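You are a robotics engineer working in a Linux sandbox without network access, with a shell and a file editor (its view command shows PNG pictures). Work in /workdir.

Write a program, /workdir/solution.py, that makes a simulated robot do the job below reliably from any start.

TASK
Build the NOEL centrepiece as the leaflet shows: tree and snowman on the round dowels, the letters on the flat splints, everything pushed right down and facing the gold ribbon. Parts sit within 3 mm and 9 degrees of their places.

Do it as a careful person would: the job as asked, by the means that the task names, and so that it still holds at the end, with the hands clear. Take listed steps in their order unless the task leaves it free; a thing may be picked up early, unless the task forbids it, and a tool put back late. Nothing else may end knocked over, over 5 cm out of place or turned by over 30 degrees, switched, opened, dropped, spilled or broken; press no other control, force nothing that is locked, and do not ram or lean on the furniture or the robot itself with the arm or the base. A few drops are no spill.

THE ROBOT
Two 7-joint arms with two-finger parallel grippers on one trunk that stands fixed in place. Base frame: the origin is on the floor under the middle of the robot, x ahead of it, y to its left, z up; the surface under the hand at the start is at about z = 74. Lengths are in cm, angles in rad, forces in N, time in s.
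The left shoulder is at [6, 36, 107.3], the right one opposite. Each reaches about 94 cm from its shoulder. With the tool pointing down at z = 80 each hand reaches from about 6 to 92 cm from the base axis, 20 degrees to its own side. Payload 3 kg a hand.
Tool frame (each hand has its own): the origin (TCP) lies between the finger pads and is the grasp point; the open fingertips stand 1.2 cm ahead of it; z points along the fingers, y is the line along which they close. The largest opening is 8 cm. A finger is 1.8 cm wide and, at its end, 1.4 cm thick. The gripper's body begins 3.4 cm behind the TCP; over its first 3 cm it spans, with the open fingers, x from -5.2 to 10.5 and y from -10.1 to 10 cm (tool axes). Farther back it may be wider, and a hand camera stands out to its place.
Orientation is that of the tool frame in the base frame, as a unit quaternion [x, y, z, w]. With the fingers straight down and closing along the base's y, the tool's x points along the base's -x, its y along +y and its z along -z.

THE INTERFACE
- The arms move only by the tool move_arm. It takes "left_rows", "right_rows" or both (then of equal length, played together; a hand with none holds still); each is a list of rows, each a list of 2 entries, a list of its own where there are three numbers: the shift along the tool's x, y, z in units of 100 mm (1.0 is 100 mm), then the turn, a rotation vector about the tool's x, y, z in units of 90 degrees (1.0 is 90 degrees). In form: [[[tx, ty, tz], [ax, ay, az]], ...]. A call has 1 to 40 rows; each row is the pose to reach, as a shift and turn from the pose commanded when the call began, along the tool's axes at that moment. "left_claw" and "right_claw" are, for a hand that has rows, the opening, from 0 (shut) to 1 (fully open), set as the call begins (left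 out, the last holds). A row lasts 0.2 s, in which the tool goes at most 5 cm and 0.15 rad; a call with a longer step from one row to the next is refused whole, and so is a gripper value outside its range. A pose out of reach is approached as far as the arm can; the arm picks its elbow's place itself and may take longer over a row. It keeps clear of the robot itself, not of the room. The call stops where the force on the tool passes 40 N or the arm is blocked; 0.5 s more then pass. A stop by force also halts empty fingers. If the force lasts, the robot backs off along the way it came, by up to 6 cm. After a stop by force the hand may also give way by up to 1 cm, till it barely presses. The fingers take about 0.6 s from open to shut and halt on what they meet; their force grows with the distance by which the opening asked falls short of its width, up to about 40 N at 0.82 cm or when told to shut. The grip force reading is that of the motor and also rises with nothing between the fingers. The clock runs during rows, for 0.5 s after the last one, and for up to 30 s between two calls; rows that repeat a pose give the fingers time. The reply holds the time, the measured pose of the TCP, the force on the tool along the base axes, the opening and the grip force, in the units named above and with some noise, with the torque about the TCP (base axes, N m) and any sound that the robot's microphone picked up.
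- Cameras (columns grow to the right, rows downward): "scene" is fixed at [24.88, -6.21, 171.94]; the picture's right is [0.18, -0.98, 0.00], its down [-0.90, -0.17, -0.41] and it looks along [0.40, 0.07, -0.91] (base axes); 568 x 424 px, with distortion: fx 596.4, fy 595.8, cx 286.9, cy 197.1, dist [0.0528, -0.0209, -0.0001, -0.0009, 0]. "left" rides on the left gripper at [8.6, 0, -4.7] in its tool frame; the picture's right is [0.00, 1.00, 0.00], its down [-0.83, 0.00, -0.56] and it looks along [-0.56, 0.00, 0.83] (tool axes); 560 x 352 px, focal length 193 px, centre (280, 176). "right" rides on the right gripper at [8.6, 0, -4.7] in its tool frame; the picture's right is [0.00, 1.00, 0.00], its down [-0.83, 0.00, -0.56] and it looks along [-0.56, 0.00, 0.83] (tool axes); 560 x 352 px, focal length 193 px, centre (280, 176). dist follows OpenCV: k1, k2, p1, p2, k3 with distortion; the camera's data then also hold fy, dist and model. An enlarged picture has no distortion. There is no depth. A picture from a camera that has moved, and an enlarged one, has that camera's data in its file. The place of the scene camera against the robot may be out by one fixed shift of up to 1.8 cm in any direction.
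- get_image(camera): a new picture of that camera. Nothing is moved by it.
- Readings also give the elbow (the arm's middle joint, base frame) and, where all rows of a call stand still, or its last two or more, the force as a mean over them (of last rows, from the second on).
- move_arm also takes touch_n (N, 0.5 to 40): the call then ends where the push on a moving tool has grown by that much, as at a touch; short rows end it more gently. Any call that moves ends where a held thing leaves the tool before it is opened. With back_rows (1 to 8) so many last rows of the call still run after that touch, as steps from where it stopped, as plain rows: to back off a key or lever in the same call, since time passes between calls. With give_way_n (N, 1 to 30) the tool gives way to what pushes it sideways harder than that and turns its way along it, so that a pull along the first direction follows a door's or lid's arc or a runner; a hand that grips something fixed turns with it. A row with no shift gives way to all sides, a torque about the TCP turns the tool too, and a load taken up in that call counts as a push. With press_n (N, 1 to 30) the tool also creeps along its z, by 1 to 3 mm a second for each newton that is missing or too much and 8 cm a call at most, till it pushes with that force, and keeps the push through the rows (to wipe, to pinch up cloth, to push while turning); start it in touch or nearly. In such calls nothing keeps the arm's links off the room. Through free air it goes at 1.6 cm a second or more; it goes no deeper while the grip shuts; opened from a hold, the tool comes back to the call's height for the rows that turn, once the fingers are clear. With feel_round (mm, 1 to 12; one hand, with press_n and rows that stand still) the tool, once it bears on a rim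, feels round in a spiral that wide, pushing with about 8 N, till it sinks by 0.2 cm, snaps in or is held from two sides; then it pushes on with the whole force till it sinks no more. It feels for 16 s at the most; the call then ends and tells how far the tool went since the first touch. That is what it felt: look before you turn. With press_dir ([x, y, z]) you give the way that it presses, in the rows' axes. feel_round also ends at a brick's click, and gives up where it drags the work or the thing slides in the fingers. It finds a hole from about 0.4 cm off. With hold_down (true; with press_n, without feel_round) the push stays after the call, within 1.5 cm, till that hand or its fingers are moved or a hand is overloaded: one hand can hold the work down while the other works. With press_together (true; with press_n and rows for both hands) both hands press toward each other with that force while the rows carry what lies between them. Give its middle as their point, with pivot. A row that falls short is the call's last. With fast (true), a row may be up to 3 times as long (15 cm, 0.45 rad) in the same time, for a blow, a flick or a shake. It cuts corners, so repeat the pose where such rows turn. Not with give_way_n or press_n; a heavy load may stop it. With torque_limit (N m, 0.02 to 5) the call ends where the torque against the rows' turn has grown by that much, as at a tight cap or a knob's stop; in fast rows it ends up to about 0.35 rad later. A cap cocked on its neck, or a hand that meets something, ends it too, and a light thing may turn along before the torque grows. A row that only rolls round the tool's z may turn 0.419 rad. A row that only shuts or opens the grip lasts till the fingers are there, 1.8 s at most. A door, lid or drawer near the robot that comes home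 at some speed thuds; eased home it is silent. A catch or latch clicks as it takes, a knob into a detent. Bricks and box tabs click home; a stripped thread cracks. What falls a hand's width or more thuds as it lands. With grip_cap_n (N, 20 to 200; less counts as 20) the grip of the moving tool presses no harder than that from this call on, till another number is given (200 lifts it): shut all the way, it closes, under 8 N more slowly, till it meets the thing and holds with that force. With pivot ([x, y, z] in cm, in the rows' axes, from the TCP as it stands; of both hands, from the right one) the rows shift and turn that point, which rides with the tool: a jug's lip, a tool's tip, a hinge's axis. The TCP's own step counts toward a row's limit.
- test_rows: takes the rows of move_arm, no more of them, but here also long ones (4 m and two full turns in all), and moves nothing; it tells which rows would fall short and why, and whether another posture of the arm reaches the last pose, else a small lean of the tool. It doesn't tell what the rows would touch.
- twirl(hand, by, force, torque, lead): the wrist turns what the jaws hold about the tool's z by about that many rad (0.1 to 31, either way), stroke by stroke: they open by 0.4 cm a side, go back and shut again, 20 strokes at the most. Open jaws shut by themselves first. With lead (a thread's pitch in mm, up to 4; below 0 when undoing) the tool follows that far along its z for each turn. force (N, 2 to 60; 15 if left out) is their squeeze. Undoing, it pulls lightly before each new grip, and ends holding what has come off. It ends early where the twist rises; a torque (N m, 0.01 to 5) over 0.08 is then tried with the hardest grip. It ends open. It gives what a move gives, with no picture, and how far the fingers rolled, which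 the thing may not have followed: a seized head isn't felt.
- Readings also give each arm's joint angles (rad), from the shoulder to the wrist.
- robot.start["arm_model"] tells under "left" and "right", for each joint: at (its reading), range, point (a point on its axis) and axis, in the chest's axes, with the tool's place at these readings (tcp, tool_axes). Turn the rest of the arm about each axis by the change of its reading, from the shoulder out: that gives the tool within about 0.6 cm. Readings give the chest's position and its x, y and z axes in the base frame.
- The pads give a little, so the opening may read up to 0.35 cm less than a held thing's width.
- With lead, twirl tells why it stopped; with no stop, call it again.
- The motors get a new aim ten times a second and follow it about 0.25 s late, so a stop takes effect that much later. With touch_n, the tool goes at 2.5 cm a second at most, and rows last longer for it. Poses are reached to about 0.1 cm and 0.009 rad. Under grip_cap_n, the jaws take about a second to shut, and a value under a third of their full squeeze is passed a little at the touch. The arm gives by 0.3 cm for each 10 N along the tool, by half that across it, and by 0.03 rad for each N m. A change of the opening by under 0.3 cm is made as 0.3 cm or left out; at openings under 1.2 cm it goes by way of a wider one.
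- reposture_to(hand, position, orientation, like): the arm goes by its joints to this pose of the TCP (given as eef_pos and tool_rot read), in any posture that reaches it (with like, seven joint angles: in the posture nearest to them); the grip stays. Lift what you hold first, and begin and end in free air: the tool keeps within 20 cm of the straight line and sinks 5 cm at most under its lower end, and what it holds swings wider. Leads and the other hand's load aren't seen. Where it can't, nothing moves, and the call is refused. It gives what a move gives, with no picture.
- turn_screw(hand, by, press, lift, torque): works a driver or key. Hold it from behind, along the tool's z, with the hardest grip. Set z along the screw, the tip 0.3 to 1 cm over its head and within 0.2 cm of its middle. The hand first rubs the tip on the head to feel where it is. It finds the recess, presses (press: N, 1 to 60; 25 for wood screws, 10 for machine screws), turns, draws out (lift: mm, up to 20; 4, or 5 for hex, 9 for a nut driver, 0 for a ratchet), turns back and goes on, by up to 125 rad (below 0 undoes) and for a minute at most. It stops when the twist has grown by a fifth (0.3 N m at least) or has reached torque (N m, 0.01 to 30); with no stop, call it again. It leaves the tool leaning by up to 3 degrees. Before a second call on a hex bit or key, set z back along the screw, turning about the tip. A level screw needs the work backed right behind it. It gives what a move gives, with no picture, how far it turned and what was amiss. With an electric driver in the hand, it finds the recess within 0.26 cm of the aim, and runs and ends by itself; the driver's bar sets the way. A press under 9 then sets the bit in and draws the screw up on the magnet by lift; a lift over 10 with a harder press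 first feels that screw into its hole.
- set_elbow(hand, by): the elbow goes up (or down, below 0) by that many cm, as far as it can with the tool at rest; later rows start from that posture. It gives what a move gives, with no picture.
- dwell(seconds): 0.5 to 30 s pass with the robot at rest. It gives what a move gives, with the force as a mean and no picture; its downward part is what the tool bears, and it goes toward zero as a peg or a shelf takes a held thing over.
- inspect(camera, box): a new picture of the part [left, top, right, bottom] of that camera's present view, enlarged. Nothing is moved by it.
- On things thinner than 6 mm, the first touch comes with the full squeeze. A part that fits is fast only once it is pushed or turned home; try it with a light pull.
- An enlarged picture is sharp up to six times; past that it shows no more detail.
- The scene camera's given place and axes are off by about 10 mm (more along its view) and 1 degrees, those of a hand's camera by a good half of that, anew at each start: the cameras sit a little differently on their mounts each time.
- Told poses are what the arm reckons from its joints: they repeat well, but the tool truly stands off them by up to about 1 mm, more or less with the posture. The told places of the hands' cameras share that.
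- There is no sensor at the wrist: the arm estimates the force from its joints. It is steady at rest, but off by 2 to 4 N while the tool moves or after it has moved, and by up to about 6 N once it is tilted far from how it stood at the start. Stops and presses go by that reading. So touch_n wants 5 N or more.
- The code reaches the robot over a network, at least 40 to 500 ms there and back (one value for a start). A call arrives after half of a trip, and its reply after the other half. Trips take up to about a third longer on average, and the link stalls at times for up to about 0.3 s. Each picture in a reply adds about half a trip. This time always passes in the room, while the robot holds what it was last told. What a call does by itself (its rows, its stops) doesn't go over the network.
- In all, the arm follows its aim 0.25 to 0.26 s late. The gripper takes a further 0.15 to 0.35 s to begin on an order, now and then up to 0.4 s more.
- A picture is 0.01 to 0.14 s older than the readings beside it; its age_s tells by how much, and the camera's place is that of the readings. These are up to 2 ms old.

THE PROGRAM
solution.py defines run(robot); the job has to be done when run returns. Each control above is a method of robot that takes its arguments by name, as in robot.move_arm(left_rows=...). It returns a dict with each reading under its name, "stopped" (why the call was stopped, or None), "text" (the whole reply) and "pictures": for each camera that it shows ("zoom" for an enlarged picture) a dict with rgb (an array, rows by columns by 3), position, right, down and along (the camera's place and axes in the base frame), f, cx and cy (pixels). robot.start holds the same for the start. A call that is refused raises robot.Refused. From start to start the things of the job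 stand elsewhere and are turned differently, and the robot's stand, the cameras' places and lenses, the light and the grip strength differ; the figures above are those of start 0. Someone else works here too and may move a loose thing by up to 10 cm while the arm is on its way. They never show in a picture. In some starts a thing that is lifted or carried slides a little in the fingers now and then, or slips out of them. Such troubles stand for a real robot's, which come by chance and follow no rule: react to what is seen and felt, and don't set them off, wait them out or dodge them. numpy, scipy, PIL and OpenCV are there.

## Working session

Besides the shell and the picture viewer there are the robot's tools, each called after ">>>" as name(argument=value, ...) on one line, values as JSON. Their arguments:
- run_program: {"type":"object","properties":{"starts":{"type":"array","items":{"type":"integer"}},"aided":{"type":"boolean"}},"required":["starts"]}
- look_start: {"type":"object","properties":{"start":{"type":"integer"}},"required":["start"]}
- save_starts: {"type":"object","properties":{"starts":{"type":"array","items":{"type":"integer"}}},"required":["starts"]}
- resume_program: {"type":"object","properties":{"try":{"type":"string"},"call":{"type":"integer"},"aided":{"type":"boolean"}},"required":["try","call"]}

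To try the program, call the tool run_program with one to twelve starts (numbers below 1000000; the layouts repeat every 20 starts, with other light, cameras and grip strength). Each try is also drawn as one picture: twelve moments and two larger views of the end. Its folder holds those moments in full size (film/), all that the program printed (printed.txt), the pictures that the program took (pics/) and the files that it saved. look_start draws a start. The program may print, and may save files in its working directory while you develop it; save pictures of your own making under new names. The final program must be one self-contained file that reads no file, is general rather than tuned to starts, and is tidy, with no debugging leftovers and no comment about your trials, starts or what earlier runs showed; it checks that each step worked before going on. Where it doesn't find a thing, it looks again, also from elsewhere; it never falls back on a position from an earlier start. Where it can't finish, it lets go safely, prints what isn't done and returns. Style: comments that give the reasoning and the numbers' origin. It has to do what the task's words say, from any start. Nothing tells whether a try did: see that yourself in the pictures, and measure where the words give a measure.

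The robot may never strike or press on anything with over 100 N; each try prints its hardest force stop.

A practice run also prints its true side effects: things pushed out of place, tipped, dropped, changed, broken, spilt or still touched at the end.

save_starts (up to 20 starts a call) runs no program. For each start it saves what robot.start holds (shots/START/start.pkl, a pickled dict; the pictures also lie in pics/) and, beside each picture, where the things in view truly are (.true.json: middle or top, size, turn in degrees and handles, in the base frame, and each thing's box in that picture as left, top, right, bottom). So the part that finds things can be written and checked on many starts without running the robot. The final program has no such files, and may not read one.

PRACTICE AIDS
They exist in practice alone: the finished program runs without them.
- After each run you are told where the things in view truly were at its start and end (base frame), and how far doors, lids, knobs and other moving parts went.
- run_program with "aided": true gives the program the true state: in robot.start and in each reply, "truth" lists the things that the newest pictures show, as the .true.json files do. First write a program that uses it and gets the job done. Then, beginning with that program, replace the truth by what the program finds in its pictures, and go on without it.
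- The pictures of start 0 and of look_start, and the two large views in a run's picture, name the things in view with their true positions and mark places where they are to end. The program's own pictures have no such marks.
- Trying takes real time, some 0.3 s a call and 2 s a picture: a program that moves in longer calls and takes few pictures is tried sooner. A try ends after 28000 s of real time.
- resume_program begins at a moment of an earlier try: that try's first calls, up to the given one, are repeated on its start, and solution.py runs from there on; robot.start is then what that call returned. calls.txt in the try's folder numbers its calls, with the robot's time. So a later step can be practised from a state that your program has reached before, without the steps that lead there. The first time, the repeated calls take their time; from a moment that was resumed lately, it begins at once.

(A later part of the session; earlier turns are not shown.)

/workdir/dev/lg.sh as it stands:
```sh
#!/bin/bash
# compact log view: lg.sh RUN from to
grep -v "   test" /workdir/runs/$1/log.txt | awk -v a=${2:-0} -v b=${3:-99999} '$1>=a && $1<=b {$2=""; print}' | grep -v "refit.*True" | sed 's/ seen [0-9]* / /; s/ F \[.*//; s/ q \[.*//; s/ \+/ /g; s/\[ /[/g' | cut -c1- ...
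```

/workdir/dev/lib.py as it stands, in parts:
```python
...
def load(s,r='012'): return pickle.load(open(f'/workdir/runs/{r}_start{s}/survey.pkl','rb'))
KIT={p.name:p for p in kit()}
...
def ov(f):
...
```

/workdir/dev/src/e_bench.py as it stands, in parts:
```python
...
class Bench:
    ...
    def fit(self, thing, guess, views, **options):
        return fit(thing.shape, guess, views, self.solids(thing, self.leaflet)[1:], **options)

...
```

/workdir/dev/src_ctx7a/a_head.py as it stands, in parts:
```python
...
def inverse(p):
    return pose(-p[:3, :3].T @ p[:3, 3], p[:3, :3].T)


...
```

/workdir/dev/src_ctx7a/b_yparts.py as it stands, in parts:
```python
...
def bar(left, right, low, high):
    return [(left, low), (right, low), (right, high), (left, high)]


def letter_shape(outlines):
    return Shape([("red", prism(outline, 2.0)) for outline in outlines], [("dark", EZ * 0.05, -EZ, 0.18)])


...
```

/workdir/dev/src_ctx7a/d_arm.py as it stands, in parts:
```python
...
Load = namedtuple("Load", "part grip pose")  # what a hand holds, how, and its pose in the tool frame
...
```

>>> run_program(starts=[31,34,35,36,37,38,39,40])

```text
start 31: the program ran to its end; ended at 1510 s after 1364 calls; force stops 0; side effects: none; picture: runs/039_start31/film.png
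truly, at the start (base frame, cm): round bamboo dowel middle [59.1, 28.9, 80.4], turned -90.0 degrees; round bamboo dowel middle [59.3, 25.1, 80.4], turned -90.0 degrees; flat bamboo splint middle [39.3, 31.8, 76.5], turned -90.0 degrees; flat bamboo splint middle [39.3, 29.2, 76.5], turned -90.0 degrees; flat bamboo splint middle [39.3, 26.6, 76.5], turned -90.0 degrees; flat bamboo splint middle [39.3, 24.0, 76.5], turned -90.0 degrees; largest green tree tier middle [50.8, 19.0, 75.9], turned -90.0 degrees; large green tree tier middle [34.9, 16.2, 75.9], turned 63.0 degrees; small green tree tier middle [62.8, 33.5, 75.9], turned -44.0 degrees; smallest green tree tier middle [47.0, 24.6, 75.9], turned 89.0 degrees; gold tree star middle [59.2, 17.0, 77.1], turned -90.0 degrees; snowman body middle [57.9, -12.0, 77.1], turned 65.0 degrees; snowman head middle [59.4, -25.1, 76.6], turned -146.0 degrees; black snowman hat middle [60.7, -31.1, 75.9], turned -90.0 degrees; red letter n middle [49.8, -29.4, 78.0], turned -90.0 degrees; red letter o middle [45.2, -21.0, 78.0], turned -26.0 degrees
truly, at the end (base frame, cm): flat bamboo splint middle [42.2, 10.6, 77.2], turned -90.0 degrees; flat bamboo splint middle [42.3, -9.2, 77.2], turned 90.0 degrees; largest green tree tier middle [48.4, 7.1, 78.7], turned -117.0 degrees; large green tree tier middle [48.4, 7.1, 80.7], turned 63.0 degrees; small green tree tier middle [48.4, 7.1, 82.7], turned -27.0 degrees; smallest green tree tier middle [48.4, 7.1, 84.7], turned 63.0 degrees; gold tree star middle [48.4, 7.1, 87.9], turned -88.0 degrees; snowman body middle [48.5, -7.2, 79.9], turned -90.0 degrees; snowman head middle [47.9, -7.2, 83.9], turned -90.0 degrees; black snowman hat middle [48.5, -7.2, 86.7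], turned -58.0 degrees; red letter n middle [42.2, 8.8, 80.8], turned -90.0 degrees; red letter o middle [42.3, 2.5, 80.8], turned 90.0 degrees; red letter e middle [42.3, -3.6, 80.8], turned -90.0 degrees; red letter l middle [42.3, -9.2, 80.8], turned -90.0 degrees
the E: it has slid too far in the fingers
The centrepiece is built.

start 34: the program ran to its end; ended at 1953 s after 1700 calls; force stops 0; side effects: none; picture: runs/039_start34/film.png
truly, at the start (base frame, cm): round bamboo dowel middle [59.1, 23.9, 80.4], turned -90.0 degrees; round bamboo dowel middle [59.3, 20.1, 80.4], turned -90.0 degrees; flat bamboo splint middle [39.3, 26.8, 76.5], turned -90.0 degrees; flat bamboo splint middle [39.3, 24.2, 76.5], turned -90.0 degrees; flat bamboo splint middle [39.3, 21.6, 76.5], turned -90.0 degrees; flat bamboo splint middle [39.3, 19.0, 76.5], turned -90.0 degrees; largest green tree tier middle [50.8, 14.0, 75.9], turned -90.0 degrees; large green tree tier middle [51.3, 29.8, 75.9], turned -5.0 degrees; small green tree tier middle [34.9, 33.9, 75.6], turned 168.0 degrees; smallest green tree tier middle [43.0, 17.1, 75.9], turned 124.0 degrees; gold tree star middle [59.2, 12.0, 77.1], turned -90.0 degrees; snowman body middle [56.9, -20.4, 77.1], turned 35.0 degrees; snowman head middle [55.4, -30.5, 76.6], turned 100.0 degrees; black snowman hat middle [57.0, -40.7, 75.9], turned 121.0 degrees; red letter n middle [56.6, -35.5, 78.0], turned -6.0 degrees; red letter o middle [40.9, -23.6, 78.0], turned -177.0 degrees
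truly, at the end (base frame, cm): flat bamboo splint middle [42.2, -14.0, 77.2], turned 90.0 degrees; largest green tree tier middle [48.4, 2.3, 78.7], turned -108.0 degrees; large green tree tier middle [48.4, 2.3, 80.7], turned -48.0 degrees; small green tree tier middle [48.4, 2.3, 82.7], turned -179.0 degrees; smallest green tree tier middle [48.4, 2.3, 84.7], turned 91.0 degrees; gold tree star middle [48.4, 2.2, 87.9], turned -89.0 degrees; snowman body middle [48.4, -12.1, 79.9], turned -90.0 degrees; snowman head middle [47.9, -12.1, 83.9], turned -90.0 degrees; black snowman hat middle [48.4, -12.1, 86.7], turned 109.0 degrees; red letter n middle [42.3, 3.9, 80.8], turned -90.0 degrees; red letter o middle [42.3, -2.4, 80.8], turned -90.0 degrees; red letter e middle [42.2, -8.4, 80.8], turned -90.0 degrees; red letter l middle [42.2, -14.1, 80.8], turned -90.0 degrees
the body: the snowman's dowel is not in its place
The centrepiece is built.

start 35: the program ran to its end; ended at 2428 s after 1444 calls; force stops 1, the hardest at 40 N; side effects: none; picture: runs/039_start35/film.png
truly, at the start (base frame, cm): round bamboo dowel middle [59.1, 23.9, 80.4], turned -90.0 degrees; round bamboo dowel middle [59.3, 20.1, 80.4], turned -90.0 degrees; flat bamboo splint middle [39.3, 19.0, 76.5], turned -90.0 degrees; largest green tree tier middle [53.2, 18.2, 75.9], turned -155.0 degrees; large green tree tier middle [36.2, 32.6, 75.9], turned -103.0 degrees; small green tree tier middle [58.2, 31.9, 75.9], turned 52.0 degrees; smallest green tree tier middle [42.8, 18.8, 75.9], turned -93.0 degrees; gold tree star middle [59.2, 12.0, 77.1], turned -90.0 degrees; snowman body middle [57.1, -20.9, 77.1], turned 24.0 degrees; snowman head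 middle [51.7, -41.4, 76.6], turned 33.0 degrees; black snowman hat middle [64.6, -36.3, 75.7], turned 57.0 degrees; red letter n middle [49.8, -34.4, 78.0], turned -90.0 degrees; red letter o middle [44.0, -29.3, 78.0], turned -67.0 degrees; red letter e middle [40.7, -39.1, 78.0], turned -94.0 degrees; red letter l middle [49.8, -25.2, 78.0], turned -90.0 degrees; white foam plinth middle [45.8, -5.0, 76.3], turned -90.0 degrees
truly, at the end (base frame, cm): flat bamboo splint middle [42.2, -14.2, 77.2], turned 89.0 degrees; largest green tree tier middle [48.3, 2.1, 78.7], turned 145.0 degrees; large green tree tier middle [48.3, 2.1, 80.7], turned -169.0 degrees; small green tree tier middle [48.3, 2.1, 82.7], turned 6.0 degrees; smallest green tree tier middle [48.3, 2.1, 84.7], turned -180.0 degrees; gold tree star middle [48.3, 2.1, 87.9], turned -90.0 degrees; snowman body middle [48.4, -12.2, 79.9], turned -90.0 degrees; snowman head middle [47.9, -12.2, 83.9], turned -90.0 degrees; black snowman hat middle [48.4, -12.2, 86.7], turned 53.0 degrees; red letter n middle [42.2, 3.8, 80.8], turned -90.0 degrees; red letter o middle [44.0, -29.3, 78.0], turned -67.0 degrees; red letter e middle [40.7, -39.1, 78.0], turned -94.0 degrees; red letter l middle [42.2, -14.2, 80.8], turned -90.0 degrees
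the L: the L's splint is not in its place
the L's splint: there is no room for a grip
the L's splint: there is no room for a grip
the L's splint: there is no room for a grip
the L's splint: there is no room for a grip
the L's splint: there is no room for a grip
the L's splint: there is no room for a grip
the L's splint: there is no room for a grip
the L's splint: there is no room for a grip
the L's splint: there is no room for a grip
the L's splint: there is no room for a grip
the L's splint: there is no room for a grip
the L's splint: there is no room for a grip
Not done: the L's splint, the L, the O, the E

start 36: the program ran to its end; ended at 1710 s after 1143 calls; force stops 1, the hardest at 40 N; side effects: none; picture: runs/039_start36/film.png
truly, at the start (base frame, cm): round bamboo dowel middle [64.1, 23.9, 80.4], turned -90.0 degrees; round bamboo dowel middle [64.1, 20.0, 80.4], turned -90.0 degrees; flat bamboo splint middle [44.3, 26.8, 76.5], turned -90.0 degrees; flat bamboo splint middle [44.3, 24.2, 76.5], turned -90.0 degrees; flat bamboo splint middle [44.3, 21.6, 76.5], turned -90.0 degrees; flat bamboo splint middle [44.3, 19.0, 76.5], turned -90.0 degrees; largest green tree tier middle [53.6, 17.9, 75.9], turned -1.0 degrees; large green tree tier middle [51.4, 28.0, 75.9], turned -5.0 degrees; small green tree tier middle [59.5, 32.2, 75.9], turned 141.0 degrees; smallest green tree tier middle [47.8, 13.8, 75.9], turned -90.0 degrees; gold tree star middle [64.2, 12.0, 77.1], turned -90.0 degrees; snowman body middle [61.7, -15.3, 77.1], turned 67.0 degrees; snowman head middle [61.7, -38.4, 76.6], turned 112.0 degrees; black snowman hat middle [50.4, -39.8, 75.9], turned -27.0 degrees; red letter n middle [55.2, -35.2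, 78.0], turned 95.0 degrees; red letter o middle [46.3, -25.3, 78.0], turned -90.0 degrees
truly, at the end (base frame, cm): flat bamboo splint middle [46.1, 15.4, 75.0], turned -13.0 degrees; largest green tree tier middle [53.4, 2.1, 78.7], turned 36.0 degrees; large green tree tier middle [53.4, 2.1, 80.7], turned -36.0 degrees; small green tree tier middle [53.4, 2.1, 82.7], turned 106.0 degrees; smallest green tree tier middle [53.4, 2.1, 84.7], turned -74.0 degrees; gold tree star middle [53.4, 2.1, 87.9], turned -90.0 degrees; snowman body middle [53.4, -12.3, 79.9], turned -90.0 degrees; snowman head middle [52.9, -12.3, 83.9], turned -90.0 degrees; black snowman hat middle [53.4, -12.3, 86.7], turned -132.0 degrees; red letter n middle [55.2, -35.2, 78.0], turned 95.0 degrees; red letter o middle [46.3, -25.3, 78.0], turned -90.0 degrees; red letter e middle [43.8, -36.7, 78.0], turned 23.0 degrees; red letter l middle [51.0, -23.1, 78.0], turned 36.0 degrees
the L's splint: stopped in row 17 (left hand): the held thing left the tool; the commanded pose is now the measured one
the L's splint: there is no room for a grip
the L's splint: there is no room for a grip
the L's splint: there is no room for a grip
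the L's splint: there is no room for a grip
the L's splint: there is no room for a grip
the L's splint: there is no room for a grip
the L's splint: there is no room for a grip
the L's splint: there is no room for a grip
the L's splint: there is no room for a grip
the L's splint: there is no room for a grip
the L's splint: there is no room for a grip
the L's splint: there is no room for a grip
the L's splint: there is no room for a grip
Not done: the L's splint, the N, the L, the O, the E

start 37: the program ran to its end; ended at 2122 s after 1727 calls; force stops 0; side effects: none; picture: runs/039_start37/film.png
truly, at the start (base frame, cm): round bamboo dowel middle [59.1, 28.9, 80.4], turned -90.0 degrees; round bamboo dowel middle [59.1, 25.0, 80.4], turned -90.0 degrees; flat bamboo splint middle [39.3, 31.8, 76.5], turned -90.0 degrees; flat bamboo splint middle [39.3, 29.2, 76.5], turned -90.0 degrees; flat bamboo splint middle [39.3, 26.6, 76.5], turned -90.0 degrees; flat bamboo splint middle [39.3, 24.0, 76.5], turned -90.0 degrees; largest green tree tier middle [50.8, 19.0, 75.9], turned -90.0 degrees; large green tree tier middle [54.2, 26.0, 75.9], turned 86.0 degrees; small green tree tier middle [33.3, 32.3, 75.7], turned -131.0 degrees; smallest green tree tier middle [42.8, 18.8, 75.9], turned -90.0 degrees; gold tree star middle [46.0, 24.7, 77.1], turned -171.0 degrees; snowman body middle [71.9, -30.0, 76.2], turned -129.0 degrees; snowman head middle [58.6, -24.5, 76.6], turned -90.0 degrees; black snowman hat middle [62.6, -36.6, 75.9], turned 79.0 degrees; red letter n middle [46.9, -34.8, 78.0], turned 30.0 degrees; red letter o middle [38.1, -21.7, 78.0], turned -13.0 degrees
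truly, at the end (base frame, cm): flat bamboo splint middle [42.3, 10.6, 77.2], turned 90.0 degrees; flat bamboo splint middle [46.4, -22.9, 75.8], turned 60.0 degrees; largest green tree tier middle [48.4, 7.1, 78.7], turned -104.0 degrees; large green tree tier middle [48.4, 7.1, 80.7], turned 31.0 degrees; small green tree tier middle [48.4, 7.1, 82.7], turned -178.0 degrees; smallest green tree tier middle [48.4, 7.1, 84.7], turned -85.0 degrees; gold tree star middle [48.4, 7.1, 87.9], turned 91.0 degrees; snowman body middle [48.5, -7.3, 79.9], turned -90.0 degrees; snowman head middle [47.9, -7.3, 83.9], turned -90.0 degrees; black snowman hat middle [48.5, -7.2, 86.7], turned 110.0 degrees; red letter n middle [42.3, 8.8, 80.8], turned -90.0 degrees; red letter o middle [38.1, -21.7, 78.0], turned -13.0 degrees; red letter e middle [38.8, -30.2, 78.0], turned 20.0 degrees; red letter l middle [43.4, -21.0, 75.9], turned -123.0 degrees
the small tier: it has moved
the body: it is turned
the N's splint: it won't go on
the N's splint: it is not on its seat
the L: the L's splint is not in its place
the L's splint: there is no room for a grip
the L's splint: there is no room for a grip
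the L's splint: there is no room for a grip
the L's splint: there is no room for a grip
the L's splint: there is no room for a grip
the L's splint: there is no room for a grip
the L's splint: there is no room for a grip
the L's splint: there is no room for a grip
the L's splint: there is no room for a grip
the L's splint: there is no room for a grip
the L's splint: there is no room for a grip
the L's splint: there is no room for a grip
Not done: the L's splint, the L, the O, the E

start 38: the program ran to its end; ended at 1999 s after 1686 calls; force stops 0; side effects: none; picture: runs/039_start38/film.png
truly, at the start (base frame, cm): round bamboo dowel middle [59.1, 23.9, 80.4], turned -90.0 degrees; round bamboo dowel middle [59.1, 20.0, 80.4], turned -90.0 degrees; flat bamboo splint middle [39.3, 26.8, 76.5], turned -90.0 degrees; flat bamboo splint middle [39.3, 24.2, 76.5], turned -90.0 degrees; flat bamboo splint middle [39.3, 21.6, 76.5], turned -90.0 degrees; flat bamboo splint middle [39.3, 19.0, 76.5], turned -90.0 degrees; largest green tree tier middle [50.8, 14.0, 75.9], turned -90.0 degrees; large green tree tier middle [45.3, 23.1, 75.9], turned 180.0 degrees; small green tree tier middle [33.2, 30.7, 75.7], turned -88.0 degrees; smallest green tree tier middle [42.8, 13.8, 75.9], turned -90.0 degrees; gold tree star middle [59.2, 12.0, 77.1], turned -90.0 degrees; snowman body middle [57.6, -18.1, 77.1], turned -165.0 degrees; snowman head middle [61.8, -30.7, 76.6], turned -173.0 degrees; black snowman hat middle [62.1, -36.9, 75.9], turned 167.0 degrees; red letter n middle [51.4, -34.4, 78.0], turned 173.0 degrees; red letter o middle [44.5, -27.9, 78.0], turned -12.0 degrees
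truly, at the end (base frame, cm): flat bamboo splint middle [42.2, -8.4, 77.2], turned -91.0 degrees; flat bamboo splint middle [42.2, -14.0, 77.2], turned -90.0 degrees; largest green tree tier middle [48.4, 2.2, 78.7], turned -105.0 degrees; large green tree tier middle [48.4, 2.2, 80.7], turned 120.0 degrees; small green tree tier middle [48.4, 2.2, 82.7], turned 165.0 degrees; smallest green tree tier middle [48.4, 2.3, 84.7], turned -91.0 degrees; gold tree star middle [48.4, 2.3, 87.9], turned -91.0 degrees; snowman body middle [48.4, -12.1, 79.9], turned -90.0 degrees; snowman head middle [47.9, -12.1, 83.9], turned -90.0 degrees; black snowman hat middle [48.4, -12.1, 86.7], turned -149.0 degrees; red letter n middle [42.2, 3.9, 80.8], turned -90.0 degrees; red letter o middle [42.2, -2.4, 80.8], turned 90.0 degrees; red letter e middle [34.6, -13.6, 75.9], turned -84.0 degrees; red letter l middle [42.2, -14.1, 80.8], turned -90.0 degrees
the body: it is turned
the head: it is turned
the E: it is not in the hand
the E: there is no room for a grip
the E: there is no room for a grip
the E: there is no room for a grip
the E: there is no room for a grip
the E: there is no room for a grip
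the E: there is no room for a grip
the E: there is no room for a grip
the E: there is no room for a grip
the E: there is no room for a grip
the E: there is no room for a grip
the E: there is no room for a grip
the E: there is no room for a grip
the E: there is no room for a grip
Not done: the E

start 39: the program ran to its end; ended at 1775 s after 1225 calls; force stops 0; side effects: none; picture: runs/039_start39/film.png
truly, at the start (base frame, cm): round bamboo dowel middle [54.1, 28.9, 80.4], turned -90.0 degrees; round bamboo dowel middle [54.3, 25.1, 80.4], turned -90.0 degrees; flat bamboo splint middle [34.3, 31.8, 76.5], turned -90.0 degrees; flat bamboo splint middle [34.3, 29.2, 76.5], turned -90.0 degrees; flat bamboo splint middle [34.3, 26.6, 76.5], turned -90.0 degrees; flat bamboo splint middle [34.3, 24.0, 76.5], turned -90.0 degrees; largest green tree tier middle [45.8, 19.0, 75.9], turned -90.0 degrees; large green tree tier middle [39.4, 34.0, 75.9], turned 70.0 degrees; small green tree tier middle [27.8, 28.3, 75.6], turned 137.0 degrees; smallest green tree tier middle [37.7, 21.4, 75.9], turned -124.0 degrees; gold tree star middle [54.2, 17.0, 77.1], turned -90.0 degrees; snowman body middle [52.2, -11.5, 77.1], turned 28.0 degrees; snowman head middle [59.0, -34.8, 76.6], turned 33.0 degrees; black snowman hat middle [31.6, -30.2, 75.9], turned 177.0 degrees; red letter n middle [41.2, -31.1, 78.0], turned -134.0 degrees; red letter o middle [36.1, -23.3, 78.0], turned 174.0 degrees
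truly, at the end (base frame, cm): round bamboo dowel middle [43.4, 7.2, 81.0], turned -118.0 degrees; flat bamboo splint middle [34.3, 31.8, 76.5], turned -90.0 degrees; flat bamboo splint middle [34.3, 29.2, 76.5], turned -90.0 degrees; flat bamboo splint middle [34.3, 26.6, 76.5], turned -90.0 degrees; flat bamboo splint middle [34.3, 24.0, 76.5], turned -90.0 degrees; largest green tree tier middle [43.4, 7.2, 78.7], turned -105.0 degrees; large green tree tier middle [43.4, 7.2, 80.7], turned 0.0 degrees; small green tree tier middle [43.4, 7.2, 82.7], turned 45.0 degrees; smallest green tree tier middle [43.4, 7.2, 84.7], turned -151.0 degrees; gold tree star middle [43.4, 7.2, 87.9], turned -89.0 degrees; snowman body middle [43.3, -7.3, 79.9], turned -89.0 degrees; snowman head middle [42.8, -7.2, 83.9], turned -91.0 degrees; black snowman hat middle [31.6, -30.2, 75.9], turned 177.0 degrees; red letter n middle [41.2, -31.1, 78.0], turned -134.0 degrees; red letter o middle [50.9, -31.1, 78.0], turned 45.0 degrees; red letter e middle [32.1, -36.3, 78.0], turned -104.0 degrees
the head: it has moved
the head: the hands can't meet
the head: the hands can't meet
the hat: it is not where it seemed to be
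the hat: it is not where it seemed to be
Not done: the hat, the O's splint, the N's splint, the E's splint, the L's splint, the N, the L, the O, the E

start 40: the program ran to its end; ended at 1788 s after 1476 calls; force stops 0; side effects: none; picture: runs/039_start40/film.png
truly, at the start (base frame, cm): round bamboo dowel middle [74.1, 23.9, 80.4], turned -90.0 degrees; round bamboo dowel middle [74.3, 20.1, 80.4], turned -90.0 degrees; flat bamboo splint middle [54.3, 26.8, 76.5], turned -90.0 degrees; flat bamboo splint middle [54.3, 24.2, 76.5], turned -90.0 degrees; flat bamboo splint middle [54.3, 21.6, 76.5], turned -90.0 degrees; flat bamboo splint middle [54.3, 19.0, 76.5], turned -90.0 degrees; largest green tree tier middle [65.8, 14.0, 75.9], turned -90.0 degrees; large green tree tier middle [48.1, 20.3, 75.7], turned 165.0 degrees; small green tree tier middle [68.3, 23.6, 75.9], turned 31.0 degrees; smallest green tree tier middle [60.3, 19.5, 75.9], turned -107.0 degrees; gold tree star middle [74.2, 12.0, 77.1], turned -90.0 degrees; snowman body middle [74.2, -21.5, 77.1], turned -90.0 degrees; snowman head middle [67.8, -34.6, 76.6], turned 95.0 degrees; black snowman hat middle [63.3, -42.0, 75.9], turned 147.0 degrees; red letter n middle [60.4, -30.0, 78.0], turned 110.0 degrees; red letter o middle [56.3, -25.3, 78.0], turned -90.0 degrees
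truly, at the end (base frame, cm): flat bamboo splint middle [57.2, -2.4, 77.2], turned -90.0 degrees; flat bamboo splint middle [57.2, 5.7, 77.2], turned -90.0 degrees; flat bamboo splint middle [57.2, -8.4, 77.2], turned -90.0 degrees; flat bamboo splint middle [57.2, -14.1, 77.2], turned -90.0 degrees; largest green tree tier middle [63.4, 2.3, 78.7], turned -106.0 degrees; large green tree tier middle [63.4, 2.3, 80.7], turned 107.0 degrees; small green tree tier middle [63.4, 2.3, 82.7], turned -14.0 degrees; smallest green tree tier middle [63.4, 2.2, 84.7], turned -121.0 degrees; gold tree star middle [63.4, 2.3, 87.9], turned -90.0 degrees; snowman body middle [63.4, -12.1, 79.9], turned -91.0 degrees; snowman head middle [62.8, -12.1, 83.9], turned -91.0 degrees; black snowman hat middle [63.4, -12.1, 86.7], turned 134.0 degrees; red letter n middle [45.5, -13.4, 75.0], turned -1.0 degrees; red letter o middle [56.3, -25.3, 78.0], turned -90.0 degrees; red letter e middle [55.2, -33.6, 78.0], turned 61.0 degrees; red letter l middle [68.7, -27.1, 78.0], turned -161.0 degrees
the head: it is turned
the N: the arm fell short
the N: the arm fell short
the N: the arm fell short
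the N: it has slid too far in the fingers
the N: it is not in the hand
the N: there is no room for a grip
the N: there is no room for a grip
the N: there is no room for a grip
the N: there is no room for a grip
the N: there is no room for a grip
the N: there is no room for a grip
the N: there is no room for a grip
the N: there is no room for a grip
the N: there is no room for a grip
Not done: the N, the L, the O, the E
```

```bash
cd /workdir/dev; grep -h END ../runs/039_*/log.txt | cut -c1-60; n=$(grep -n "BUILD 15" ../runs/039_start35/log.txt | head -1 | cut -d: -f2 | awk '{print $1}'); ./lg.sh 039_start35 $n | head -50
```

```text
1364  1510 END cpu 115 real 1506 MB 300 {'move_arm': (539, 8
1700  1953 END cpu 148 real 1699 MB 302 {'move_arm': (628, 8
1444  2427 END cpu 152 real 1806 MB 302 {'move_arm': (529, 7
1143  1710 END cpu 105 real 1323 MB 303 {'move_arm': (427, 5
1727  2122 END cpu 208 real 1922 MB 296 {'move_arm': (671, 1
1686  1999 END cpu 289 real 1848 MB 301 {'move_arm': (586, 8
1225  1775 END cpu 508 real 1772 MB 415 {'move_arm': (382, 5
1476  1788 END cpu 144 real 1558 MB 299 {'move_arm': (568, 8
1105 examine the N (array([0.04, -0.04, 0.01]), 'yaw 0.0 tilt 0.1') [180] sc 0.97 seen 114
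1105 == BUILD 15 the L
1107 PICK the L right cost 0.95 w 2.0 open 3.4 at [0. 1.4 5.3] from [49.8 -25.1 77.9] yaw 90 to [51.9 -26. 74.9] yaw 135 lean [0. -0.] rise 0.00
1119 close 1.75 True 1.7 1.9
1120 hand w 1.7 N 1.9 rel [-0. 0.03 -0. ] [-0. 0.3 -0. ] [183] sc 0.99 n 1 z 80.47
1123 hand w 1.7 N 1.9 rel [0.01 0.03 0.08] [-0.1 0. -0.1] [184] sc 0.99 n 1 z 83.41
1126 hand w 1.67 N 2.3 rel [0. 0.04 0.09] [-0.1 0. -0.2] [185] sc 0.99 n 1 z 81.99
1128 let go w 1.67 2.0
1144 study the L (array([51.8, -25.9, 78. ]), 'up', array([0., 0., 1.]), 'yaw 45') [186] sc 0.96 d [-0.1 0.04 0.04] r [-0. -0. -0.3] n1
1145 PICK the L right cost 1.31 w 1.6 open 3.0 at [0. 1.4 5.2] from [51.8 -25.9 78. ] yaw 45 to [42.2 -14.1 77.7] yaw 0 lean [0. -12.] rise 0.00
1157 close 1.38 False 1.46 1.7
1158 hand w 1.46 N 1.7 rel [-0.06 0.04 0.02] [-0. 1.2 0.1] [189] sc 0.96 n 1 z 80.40
1168 close 1.38 False 1.46 2.0
1169 hand w 1.46 N 2.0 rel [0.02 0.04 -0.02] [0. 0.5 0. ] [191] sc 0.97 n 1 z 80.40
1179 close 1.38 False 1.46 2.3
1180 hand w 1.46 N 2.3 rel [0.05 0.04 0.04] [-0. 0.4 -0. ] [193] sc 0.95 n 1 z 80.40
1190 close 1.38 False 1.46 2.2
1191 hand w 1.46 N 2.2 rel [0.06 0.03 -0.01] [-0. 0.8 0.1] [195] sc 0.96 n 1 z 80.40
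1197 STOP row 1 (right hand): the force on the tool passed its limit at 40 N (the readings are from after the stop) [] [50.56, -25.04, 80.36] [-1.7, -1.8, 0.3]
1202 close 1.38 True 1.43 1.3
1203 hand w 1.43 N 1.3 rel [-0. 0.03 0.02] [-0.2 1.3 0.1] [197] sc 0.94 n 1 z 80.41
1206 hand w 1.43 N 2.1 rel [0.02 0.04 0.01] [-0. 1.3 -0.1] [198] sc 0.99 n 1 z 83.44
1215 sight [0.12 0.02 0.07] [199] sc 0.88 d [0.09 0.06 0.08] r [0. 0. -0.2] n1
1217 hand w 1.43 N 1.3 rel [0.05 0.04 0.06] [0. 2.1 0. ] [200] sc 0.96 n 1 z 88.35
1219 hand w 1.46 N 2.1 rel [0.03 0.04 0.07] [0. 2.3 0. ] [201] sc 0.97 n 1 z 85.54
1222 hand w 1.43 N 1.4 rel [-0.05 0.04 -0.35] [0.7 2.2 0. ] [202] sc 0.96 n 3 z 83.92
1222 sink 0.55 False foot [-0.06 -0.03 0.52]
1232 sight MISHAP [203] sc 0.00 d [0. 0. 0.] r [0. 0. 0.] n1
1232 MISHAP sight the L's splint is not in its place
1232 MISHAP insert the L's splint is not in its place
1232 MISHAP step the L's splint is not in its place
1264 find: missing [] found [("the L's splint", [40.5, 25.1, 75.2], 89), ('the L', [42.3, -14.1, 80.8], 0)] cpu 32
1278 study the L's splint (array([40.5, 25.1, 75.2]), 'up', array([0., 1., 0.]), 'yaw -178') [205] sc 0.85 d [-0.03 0.01 0.07] r [0.9 -1.2 -0.2] n1
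1278 MISHAP next_step there is no room for a grip
1278 MISHAP step there is no room for a grip
1294 study the L's splint (array([40.5, 25.1, 75.3]), 'up', array([0., 1., 0.]), 'yaw -179') [206] sc 0.80 d [0.04 0. 0.07] r [-0. -1.2 -0.1] n1
1294 MISHAP next_step there is no room for a grip
1294 MISHAP step there is no room for a grip
1310 study the L's splint (array([40.5, 25.2, 75.3]), 'up', array([0., 1., 0.]), 'yaw 179') [207] sc 0.80 d [0. 0.09 0.01] r [-0. -2.1 0.1] n1
1310 MISHAP next_step there is no room for a grip
1310 MISHAP step there is no room for a grip
1326 study the L's splint (array([40.5, 25.3, 75.3]), 'up', array([0., 1., 0.]), 'yaw 178') [208] sc 0.79 d [0.01 0.11 0.04] r [0. -0.8 0.1] n1
1326 MISHAP next_step there is no room for a grip
1326 MISHAP step there is no room for a grip
1340 study the L's splint (array([40.5, 25.4, 75.3]), 'up', array([0., 1., 0.]), 'yaw 179') [209] sc 0.81 d [-0.01 0.09 -0.01] r [-0. 0.7 -0. ] n1
1340 MISHAP next_step there is no room for a grip
1340 MISHAP step there is no room for a grip
1354 study the L's splint (array([40.5, 25.4, 75.3]), 'up', array([-0., -1., 0.]), 'yaw 2') [210] sc 0.83 d [0. 0.04 -0.03] r [-0.4 -0.6 -0. ] n1
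1354 MISHAP next_step there is no room for a grip
1354 MISHAP step there is no room for a grip
```

```bash
cd /workdir/dev; n=$(grep -n "BUILD 15" ../runs/039_start37/log.txt | head -1 | cut -d: -f2 | awk '{print $1}'); ./lg.sh 039_start37 $n | head -50
```

```text
1414 examine the N (array([0.16, -0.04, 0.07]), 'yaw -0.1 tilt 0.1') [212] sc 0.97 seen 120
1414 == BUILD 15 the L
1415 PICK the L right cost 1.36 w 1.6 open 3.0 at [0. 1.4 5.2] from [48.3 -24. 78. ] yaw -28 to [42.3 -9. 77.6] yaw 0 lean [0. -12.] rise 0.00
1427 close 1.38 True 1.4 2.3
1428 hand w 1.4 N 2.3 rel [-0. 0.09 0.05] [-0. 0.8 -0.2] [215] sc 0.98 n 1 z 80.48
1431 hand w 1.44 N 2.3 rel [-0.01 0.06 0.06] [0. 0.9 -0.2] [216] sc 0.98 n 1 z 83.42
1440 sight [0.11 0.02 0.05] [217] sc 0.83 d [0.02 0.01 0.13] r [0.6 -0. -0.2] n1
1442 hand w 1.4 N 1.4 rel [-0. 0.08 0.13] [0. 0.8 -0. ] [218] sc 0.97 n 1 z 88.23
1444 hand w 1.44 N 2.5 rel [-0.01 0.05 0.14] [0.1 1. -0.1] [219] sc 0.97 n 1 z 85.68
1447 hand w 1.4 N 1.8 rel [-0.06 0.07 -0.07] [1.4 1.4 0.2] [220] sc 0.95 n 3 z 83.91
1447 sink 0.55 True foot [-0.04 -0.12 0.29]
1450 hand w 1.48 N 4.0 rel [-0.12 0.05 -0.43] [0.6 1.3 -0.1] [221] sc 0.97 n 3 z 83.28
1450 sink 0.8 False foot [-0.05 -0.06 0.7 ]
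1460 sight MISHAP [222] sc 0.02 d [-0.17 0.06 -0. ] r [0. 0. -0.] n1
1460 MISHAP sight the L's splint is not in its place
1460 MISHAP insert the L's splint is not in its place
1460 MISHAP step the L's splint is not in its place
1462 PUT AWAY
1466 hand w 1.48 N 4.0 rel [-0.16 0.06 -0.65] [0.3 0.9 -0.4] [223] sc 0.97 n 1 z 81.93
1468 let go w 1.48 4.9
1496 refit the L False [224] sc 0.01 d [-0.07 0.13 -0.01] r [0.1 0.1 0.3] n1
1496 find: missing ["the L's splint"] found [] cpu 33
1522 find: missing ["the L's splint"] found [] cpu 28
1548 find: missing [] found [("the L's splint", [39.3, 29.2, 76.4], 1)] cpu 0
1588 find: missing [] found [("the L's splint", [38.2, 31.6, 75.1], 89)] cpu 3
1588 study the L's splint (array([38.2, 31.6, 75.1]), 'up', array([-0. , 1. , 0.01]), 'yaw 178')
1588 MISHAP next_step there is no room for a grip
1588 MISHAP step there is no room for a grip
1601 study the L's splint (array([38.2, 31.5, 75. ]), 'up', array([-0. , -1. , 0.01]), 'yaw -6') [229] sc 0.84 d [0.06 -0.04 -0.08] r [-1.1 7.4 -0.3] n1
1601 MISHAP next_step there is no room for a grip
1601 MISHAP step there is no room for a grip
1614 study the L's splint (array([38.2, 31.5, 75. ]), 'up', array([-0.01, -1. , 0.03]), 'yaw -7') [230] sc 0.88 d [-0.01 -0.06 -0.02] r [-1.1 1.1 -0.1] n1
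1614 MISHAP next_step there is no room for a grip
1614 MISHAP step there is no room for a grip
1627 study the L's splint (array([38.2, 31.4, 75. ]), 'up', array([-0.01, -1. , 0.04]), 'yaw -7') [231] sc 0.89 d [0.02 -0.06 0.01] r [-0.9 -0.4 0. ] n1
1627 MISHAP next_step there is no room for a grip
1627 MISHAP step there is no room for a grip
1640 study the L's splint (array([38.2, 31.4, 75. ]), 'up', array([-0. , -1. , 0.03]), 'yaw -5') [232] sc 0.87 d [-0.01 -0.04 -0.05] r [0.8 -1.4 0.1] n1
1640 MISHAP next_step there is no room for a grip
1640 MISHAP step there is no room for a grip
1653 study the L's splint (array([38.2, 31.3, 75. ]), 'up', array([-0.01, -1. , 0.04]), 'yaw -7') [233] sc 0.89 d [-0. -0.06 -0. ] r [-0.9 1.7 -0.2] n1
1653 MISHAP next_step there is no room for a grip
1653 MISHAP step there is no room for a grip
1666 study the L's splint (array([38.2, 31.3, 75. ]), 'up', array([-0.01, -1. , 0.06]), 'yaw -7') [234] sc 0.87 d [-0. -0.03 0.06] r [-0.7 0.4 -0. ] n1
1666 MISHAP next_step there is no room for a grip
1666 MISHAP step there is no room for a grip
1679 study the L's splint (array([38.2, 31.2, 75. ]), 'up', array([-0.01, -1. , 0.06]), 'yaw -7') [235] sc 0.87 d [0. -0.07 -0. ] r [-0.3 -0.1 -0. ] n1
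1679 MISHAP next_step there is no room for a grip
1679 MISHAP step there is no room for a grip
1690 study the L's splint (array([38.2, 31.2, 75. ]), 'up', array([-0.01, -1. , 0.04]), 'yaw -4') [236] sc 0.83 d [-0.01 -0.03 -0.05] r [1.1 -2.7 0.3] n1
```

```bash
cd /workdir/dev; for s in 31 34 38; do n=$(grep -n "BUILD 15" ../runs/039_start$s/log.txt | head -1 | cut -d: -f2 | awk '{print $1}'); m=$(grep -n "BUILD 16" ../runs/039_start$s/log.txt | head -1 | cut -d: -f2 | awk '{print $1}'); ./lg.sh 039_start$s $n $m | tail -n +3| head -24; echo; done
```

```text
957 untwist right [-0.12 -0.63 -0.28 2.26 -0.17 1.5 -0.33]
958 PICK the L right cost 2.49 w 1.6 open 2.4 at [0. 1.4 5.2] from [52.5 -21.7 77.8] yaw 105 to [42.2 -9.1 77.6] yaw 0 lean [0. -12.] rise 0.00
965 STOP row 4 (right hand): the held thing left the tool [] [51.2, -22.07, 80.35] [1.3, 0.6, -0.2]
970 close 1.38 True 1.39 1.6
971 hand w 1.39 N 1.6 rel [-0.01 0.1 0.02] [0.1 -0.2 -0. ] [155] sc 0.99 n 1 z 80.40
974 hand w 1.39 N 1.0 rel [-0.01 0.1 0.02] [0.1 -0.3 0. ] [156] sc 0.99 n 1 z 83.41
983 sight [0.04 -0.04 0.08] [157] sc 0.92 d [-0.13 -0.04 0.09] r [0.1 0.3 -0.3] n1
985 hand w 1.4 N 1.9 rel [-0. 0.09 0.06] [0.1 -0.1 -0. ] [158] sc 0.97 n 1 z 88.27
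987 hand w 1.42 N 1.6 rel [-0.01 0.07 0.07] [0.1 0. -0. ] [159] sc 0.96 n 1 z 85.58
990 hand w 1.48 N 3.5 rel [-0.03 0.06 -0.02] [0.4 -0.1 0.1] [160] sc 0.98 n 3 z 83.89
990 sink 0.55 True foot [-0.01 -0.06 0.18]
993 hand w 1.48 N 4.2 rel [-0.06 0.06 -0.17] [0.4 -0.3 0. ] [161] sc 0.97 n 3 z 83.09
993 sink 0.8 True foot [0.01 -0.06 0.27]
993 let go w 1.48 4.2
1006 examine the L (array([0.07, -0.1 , 0.02]), 'yaw 0.1 tilt 0.1') [162] sc 0.98 seen 82
1006 == BUILD 16 the O

1245 PICK the L right cost 1.47 w 1.6 open 3.0 at [0. 1.4 5.2] from [48. -26.1 77.9] yaw 47 to [42.2 -14.1 77.6] yaw 0 lean [0. -12.] rise 0.00
1257 close 1.38 False 1.48 1.7
1258 hand w 1.48 N 1.7 rel [0.04 0.08 -0. ] [-0. -0.1 -0.1] [196] sc 0.99 n 1 z 80.37
1268 close 1.38 False 1.44 1.7
1269 hand w 1.44 N 1.7 rel [0.02 0.08 0.03] [0. 0.2 -0.1] [198] sc 0.99 n 1 z 80.39
1279 close 1.38 False 1.48 2.3
1280 hand w 1.48 N 2.3 rel [0.01 0.08 -0.02] [0.1 -0. 0.1] [200] sc 0.98 n 1 z 80.35
1290 close 1.38 False 1.44 1.6
1291 hand w 1.44 N 1.6 rel [0.01 0.08 -0.01] [0. -0.2 -0.1] [202] sc 0.99 n 1 z 80.36
1301 close 1.38 False 1.44 2.0
1302 hand w 1.44 N 2.0 rel [-0.01 0.08 0.03] [0. 0.1 -0.1] [204] sc 0.98 n 1 z 80.38
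1305 hand w 1.44 N 1.3 rel [-0.02 0.08 0.04] [0.1 0.2 0. ] [205] sc 0.99 n 1 z 83.35
1314 sight [0.04 0.17 0.14] [206] sc 0.82 d [-0.05 0.16 0.09] r [-0.1 0.6 -0.1] n1
1316 hand w 1.44 N 1.4 rel [0.01 0.08 0.12] [0.2 0.1 -0.2] [207] sc 0.97 n 1 z 88.22
1318 hand w 1.44 N 2.5 rel [-0. 0.08 0.14] [0.1 0.2 -0.1] [208] sc 0.98 n 1 z 85.71
1321 hand w 1.48 N 2.6 rel [0. 0.08 0.09] [0.4 -0.1 -0.1] [209] sc 0.98 n 3 z 84.00
1321 sink 0.55 True foot [-0.02 -0.02 0.09]
1324 hand w 1.48 N 2.3 rel [-0.04 0.08 -0.03] [0.4 -0.6 -0. ] [210] sc 0.98 n 3 z 83.24
1324 sink 0.8 True foot [0. -0.02 0.24]
1324 let go w 1.48 2.3
1339 examine the L (array([0.05, 0.09, 0.03]), 'yaw 0.1 tilt 0.2') [211] sc 0.96 seen 79
1339 == BUILD 16 the O

1086 PICK the L right cost 1.39 w 1.6 open 3.0 at [0. 1.4 5.2] from [53. -25.2 78. ] yaw 128 to [42.2 -14.1 77.6] yaw 180 lean [-0. -12.] rise 0.00
1099 close 1.38 False 1.48 2.3
1100 hand w 1.48 N 2.3 rel [0.04 0.1 0.07] [0.3 0.2 0.2] [167] sc 0.97 n 1 z 80.33
1110 close 1.38 False 1.44 2.3
1111 hand w 1.44 N 2.3 rel [0.03 0.1 0.1 ] [0.2 0.4 0.1] [169] sc 0.95 n 1 z 80.34
1121 close 1.38 True 1.41 2.5
1122 hand w 1.41 N 2.5 rel [0.03 0.08 0.09] [0.3 0.2 0.2] [171] sc 0.97 n 1 z 80.35
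1125 hand w 1.44 N 2.5 rel [0.01 0.1 0.11] [0.3 0.4 0.2] [172] sc 0.96 n 1 z 83.31
1134 sight [0.08 -0.03 0. ] [173] sc 0.91 d [-0.12 -0.08 0.06] r [0.1 -0.2 0.1] n1
1136 hand w 1.44 N 2.2 rel [0. 0.1 0.15] [0.3 0.4 0.2] [174] sc 0.96 n 1 z 88.35
1138 hand w 1.41 N 2.1 rel [0.02 0.08 0.15] [0.2 0.4 0.2] [175] sc 0.90 n 1 z 85.51
1141 hand w 1.48 N 3.2 rel [-0.02 0.09 0.05] [0.8 -0.3 0.1] [176] sc 0.73 n 48 z 83.83
1141 sink 0.55 True foot [-0.04 0.02 0.1 ]
1144 hand w 1.48 N 3.6 rel [0.03 0. 0.13] [0. 0. 0.] [177] sc 0.17 n 1 z 83.13
1144 sink 0.8 True foot [0.06 0.04 0.01]
1144 let go w 1.48 3.6
1157 examine the L (array([0.21, 0. , -0.07]), 'yaw 0.1 tilt 0.4') [178] sc 0.95 seen 65
1157 == BUILD 16 the O
```

```bash
cd /workdir/runs/039_start35; sed -n '1218,1236p' calls.txt | cut -c1-200; ls ov | grep -E "^(199|20[0-3])"; python3 - <<'E'
import cv2,glob,numpy as np
ims=[cv2.imread(f) for f in sorted(glob.glob('ov/20[1-3]*.jpg'))]
print([i.shape for i in ims])
cv2.imwrite('/tmp/m.png',np.vstack([np.hstack(ims[:2]),ims[2]]))
E
```

```text
1218 1971.1 s move_arm
1219 1971.6 s inspect
1220 1973.4 s move_arm
1221 1976.3 s move_arm
1222 1976.8 s inspect
1223 1979.3 s move_arm
1224 1979.9 s test_rows
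1225 1981.5 s move_arm
1226 1982.0 s inspect
1227 1982.8 s test_rows
1228 1984.9 s move_arm
1229 1985.4 s inspect
1230 1986.2 s test_rows
1231 1988.0 s move_arm
1232 1988.5 s inspect
1233 1990.4 s move_arm
1234 1991.9 s dwell
1235 1993.5 s dwell
1236 1995.0 s dwell
199_peg_L_splint.jpg
199_peg_L_splint.pkl
200_hand_L.jpg
200_hand_L.pkl
201_hand_L.jpg
201_hand_L.pkl
202_hand_L.jpg
202_hand_L.pkl
203_peg_L_splint.jpg
203_peg_L_splint.pkl
[(352, 560, 3), (352, 560, 3), (352, 1120, 3)]
```

View /tmp/m.png

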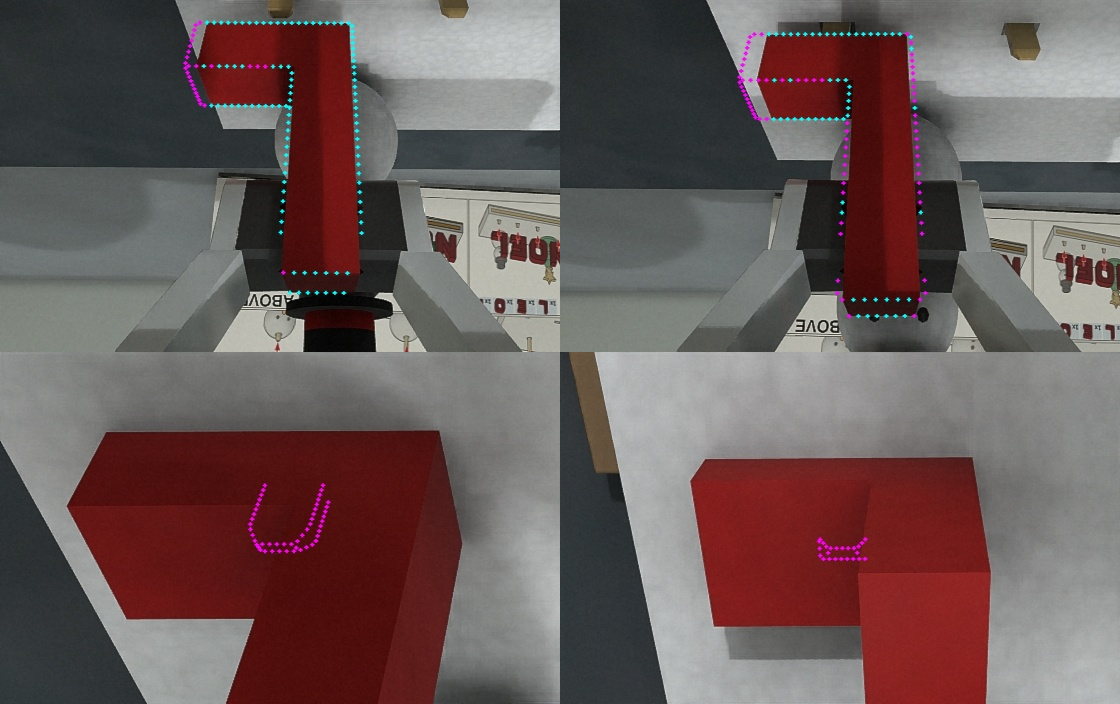

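```bash
cd /workdir/dev; cat > evalsq.py <<'E'
from lib import *
def scan(f,shape=None):
    d=ov(f); b=d['bench']; part=d['part']; v=d['views']; o=dict(d['o']); best=[]
    if shape: part.shape=shape; KIT[part.name].shape=shape
    else: v[0].load=Load(part,None,v[0].load.pose)
    for s in np.arange(.82,1.03,.01):
        o['squash']=(s,1e-4); X,sc,seen=b.fit(part,d['X'],v,**o); best.append((round(sc,3),s,(inverse(v[0].tool)@X)[:3,3]))
    best.sort(key=lambda e:-e[0]); return v[0].opening,best[0]
if __name__=='__main__':
  L2=letter_shape([bar(-2.2, -0.7, 0, 6.2), bar(-0.7, 2.2, 0, 1.5)])
  for r,ns in (('039_start35',(189,197,200,201,202)),('039_start37',(215,218,219,220,221,223)),('039_start31',(155,158,159,160,161)),('039_start34',(196,204,207,208,209,210)),('039_start38',(171,174,175,176))):
    for n in ns:
        f=glob.glob(f'/workdir/runs/{r}/ov/{n}_hand*.pkl')[0]
        print(r[-2:],n,*scan(f),'| stem 1.5:',scan(f,L2)[1])
E
python3 evalsq.py
```

```text
35 189 1.46 (np.float64(0.964), np.float64(0.91), array([ 1.155, -1.373,  5.365])) | stem 1.5: (np.float64(0.816), np.float64(0.93), array([ 1.115, -1.312,  5.401]))
35 197 1.43 (np.float64(0.947), np.float64(0.9), array([ 1.217, -1.367,  5.37 ])) | stem 1.5: (np.float64(0.791), np.float64(0.92), array([ 1.176, -1.304,  5.408]))
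35 200 1.43 (np.float64(0.956), np.float64(0.9), array([ 1.316, -1.365,  5.398])) | stem 1.5: (np.float64(0.825), np.float64(0.91), array([ 1.299, -1.329,  5.412]))
35 201 1.46 (np.float64(0.967), np.float64(0.91), array([ 1.32 , -1.376,  5.398])) | stem 1.5: (np.float64(0.807), np.float64(0.93), array([ 1.282, -1.325,  5.439]))
35 202 1.43 (np.float64(0.96), np.float64(0.87), array([ 1.245, -1.431,  4.957])) | stem 1.5: (np.float64(0.799), np.float64(0.89), array([ 1.202, -1.377,  5.   ]))
37 215 1.4 (np.float64(0.972), np.float64(0.9), array([ 1.144, -1.338,  5.427])) | stem 1.5: (np.float64(0.939), np.float64(0.9), array([ 1.132, -1.348,  5.441]))
37 218 1.4 (np.float64(0.973), np.float64(0.89), array([ 1.151, -1.352,  5.504])) | stem 1.5: (np.float64(0.917), np.float64(0.89), array([ 1.14 , -1.356,  5.517]))
37 219 1.44 (np.float64(0.968), np.float64(0.89), array([ 1.166, -1.366,  5.495])) | stem 1.5: (np.float64(0.917), np.float64(0.9), array([ 1.139, -1.358,  5.529]))
37 220 1.4 (np.float64(0.952), np.float64(0.86), array([ 1.164, -1.496,  5.241])) | stem 1.5: (np.float64(0.877), np.float64(0.87), array([ 1.137, -1.477,  5.272]))
37 221 1.48 (np.float64(0.968), np.float64(0.92), array([ 1.081, -1.41 ,  4.912])) | stem 1.5: (np.float64(0.904), np.float64(0.92), array([ 1.073, -1.41 ,  4.925]))
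37 223 1.48 (np.float64(0.962), np.float64(0.92), array([ 1.004, -1.38 ,  4.7  ])) | stem 1.5: (np.float64(0.912), np.float64(0.93), array([ 0.971, -1.373,  4.733]))
31 155 1.39 (np.float64(0.991), np.float64(0.87), array([ 1.061, -1.341,  5.407])) | stem 1.5: (np.float64(0.851), np.float64(0.88), array([ 1.042, -1.306,  5.427]))
31 158 1.4 (np.float64(0.971), np.float64(0.88), array([ 1.073, -1.345,  5.443])) | stem 1.5: (np.float64(0.831), np.float64(0.89), array([ 1.053, -1.309,  5.466]))
31 159 1.42 (np.float64(0.962), np.float64(0.89), array([ 1.075, -1.348,  5.443])) | stem 1.5: (np.float64(0.819), np.float64(0.9), array([ 1.053, -1.313,  5.468]))
31 160 1.48 (np.float64(0.978), np.float64(0.92), array([ 1.05 , -1.384,  5.346])) | stem 1.5: (np.float64(0.826), np.float64(0.93), array([ 1.026, -1.349,  5.372]))
31 161 1.48 (np.float64(0.972), np.float64(0.92), array([ 1.002, -1.381,  5.193])) | stem 1.5: (np.float64(0.813), np.float64(0.93), array([ 0.98 , -1.345,  5.217]))
34 196 1.48 (np.float64(0.987), np.float64(0.92), array([ 1.118, -1.338,  5.372])) | stem 1.5: (np.float64(0.837), np.float64(0.93), array([ 1.069, -1.334,  5.416]))
34 204 1.44 (np.float64(0.986), np.float64(0.91), array([ 1.071, -1.323,  5.415])) | stem 1.5: (np.float64(0.859), np.float64(0.91), array([ 1.05 , -1.338,  5.427]))
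34 207 1.44 (np.float64(0.966), np.float64(0.9), array([ 1.094, -1.34 ,  5.511])) | stem 1.5: (np.float64(0.832), np.float64(0.9), array([ 1.071, -1.359,  5.524]))
34 208 1.44 (np.float64(0.981), np.float64(0.91), array([ 1.094, -1.338,  5.52 ])) | stem 1.5: (np.float64(0.841), np.float64(0.91), array([ 1.068, -1.355,  5.537]))
34 209 1.48 (np.float64(0.98), np.float64(0.92), array([ 1.074, -1.369,  5.461])) | stem 1.5: (np.float64(0.835), np.float64(0.92), array([ 1.057, -1.388,  5.471]))
34 210 1.48 (np.float64(0.975), np.float64(0.92), array([ 1.001, -1.373,  5.34 ])) | stem 1.5: (np.float64(0.837), np.float64(0.93), array([ 0.947, -1.369,  5.386]))
38 171 1.41 (np.float64(0.97), np.float64(0.89), array([-1.02 ,  1.479,  5.472])) | stem 1.5: (np.float64(0.821), np.float64(0.9500000000000001), array([-1.019,  1.526,  5.472]))
38 174 1.44 (np.float64(0.963), np.float64(0.89), array([-1.033,  1.482,  5.528])) | stem 1.5: (np.float64(0.816), np.float64(0.89), array([-1.041,  1.486,  5.537]))
38 175 1.41 (np.float64(0.896), np.float64(0.89), array([-1.039,  1.478,  5.551])) | stem 1.5: (np.float64(0.746), np.float64(0.9500000000000001), array([-1.035,  1.537,  5.545]))
38 176 1.48 (np.float64(0.756), np.float64(0.93), array([-1.097,  1.449,  5.428])) | stem 1.5: (np.float64(0.694), np.float64(0.9700000000000001), array([-1.109,  1.305,  5.446]))
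```

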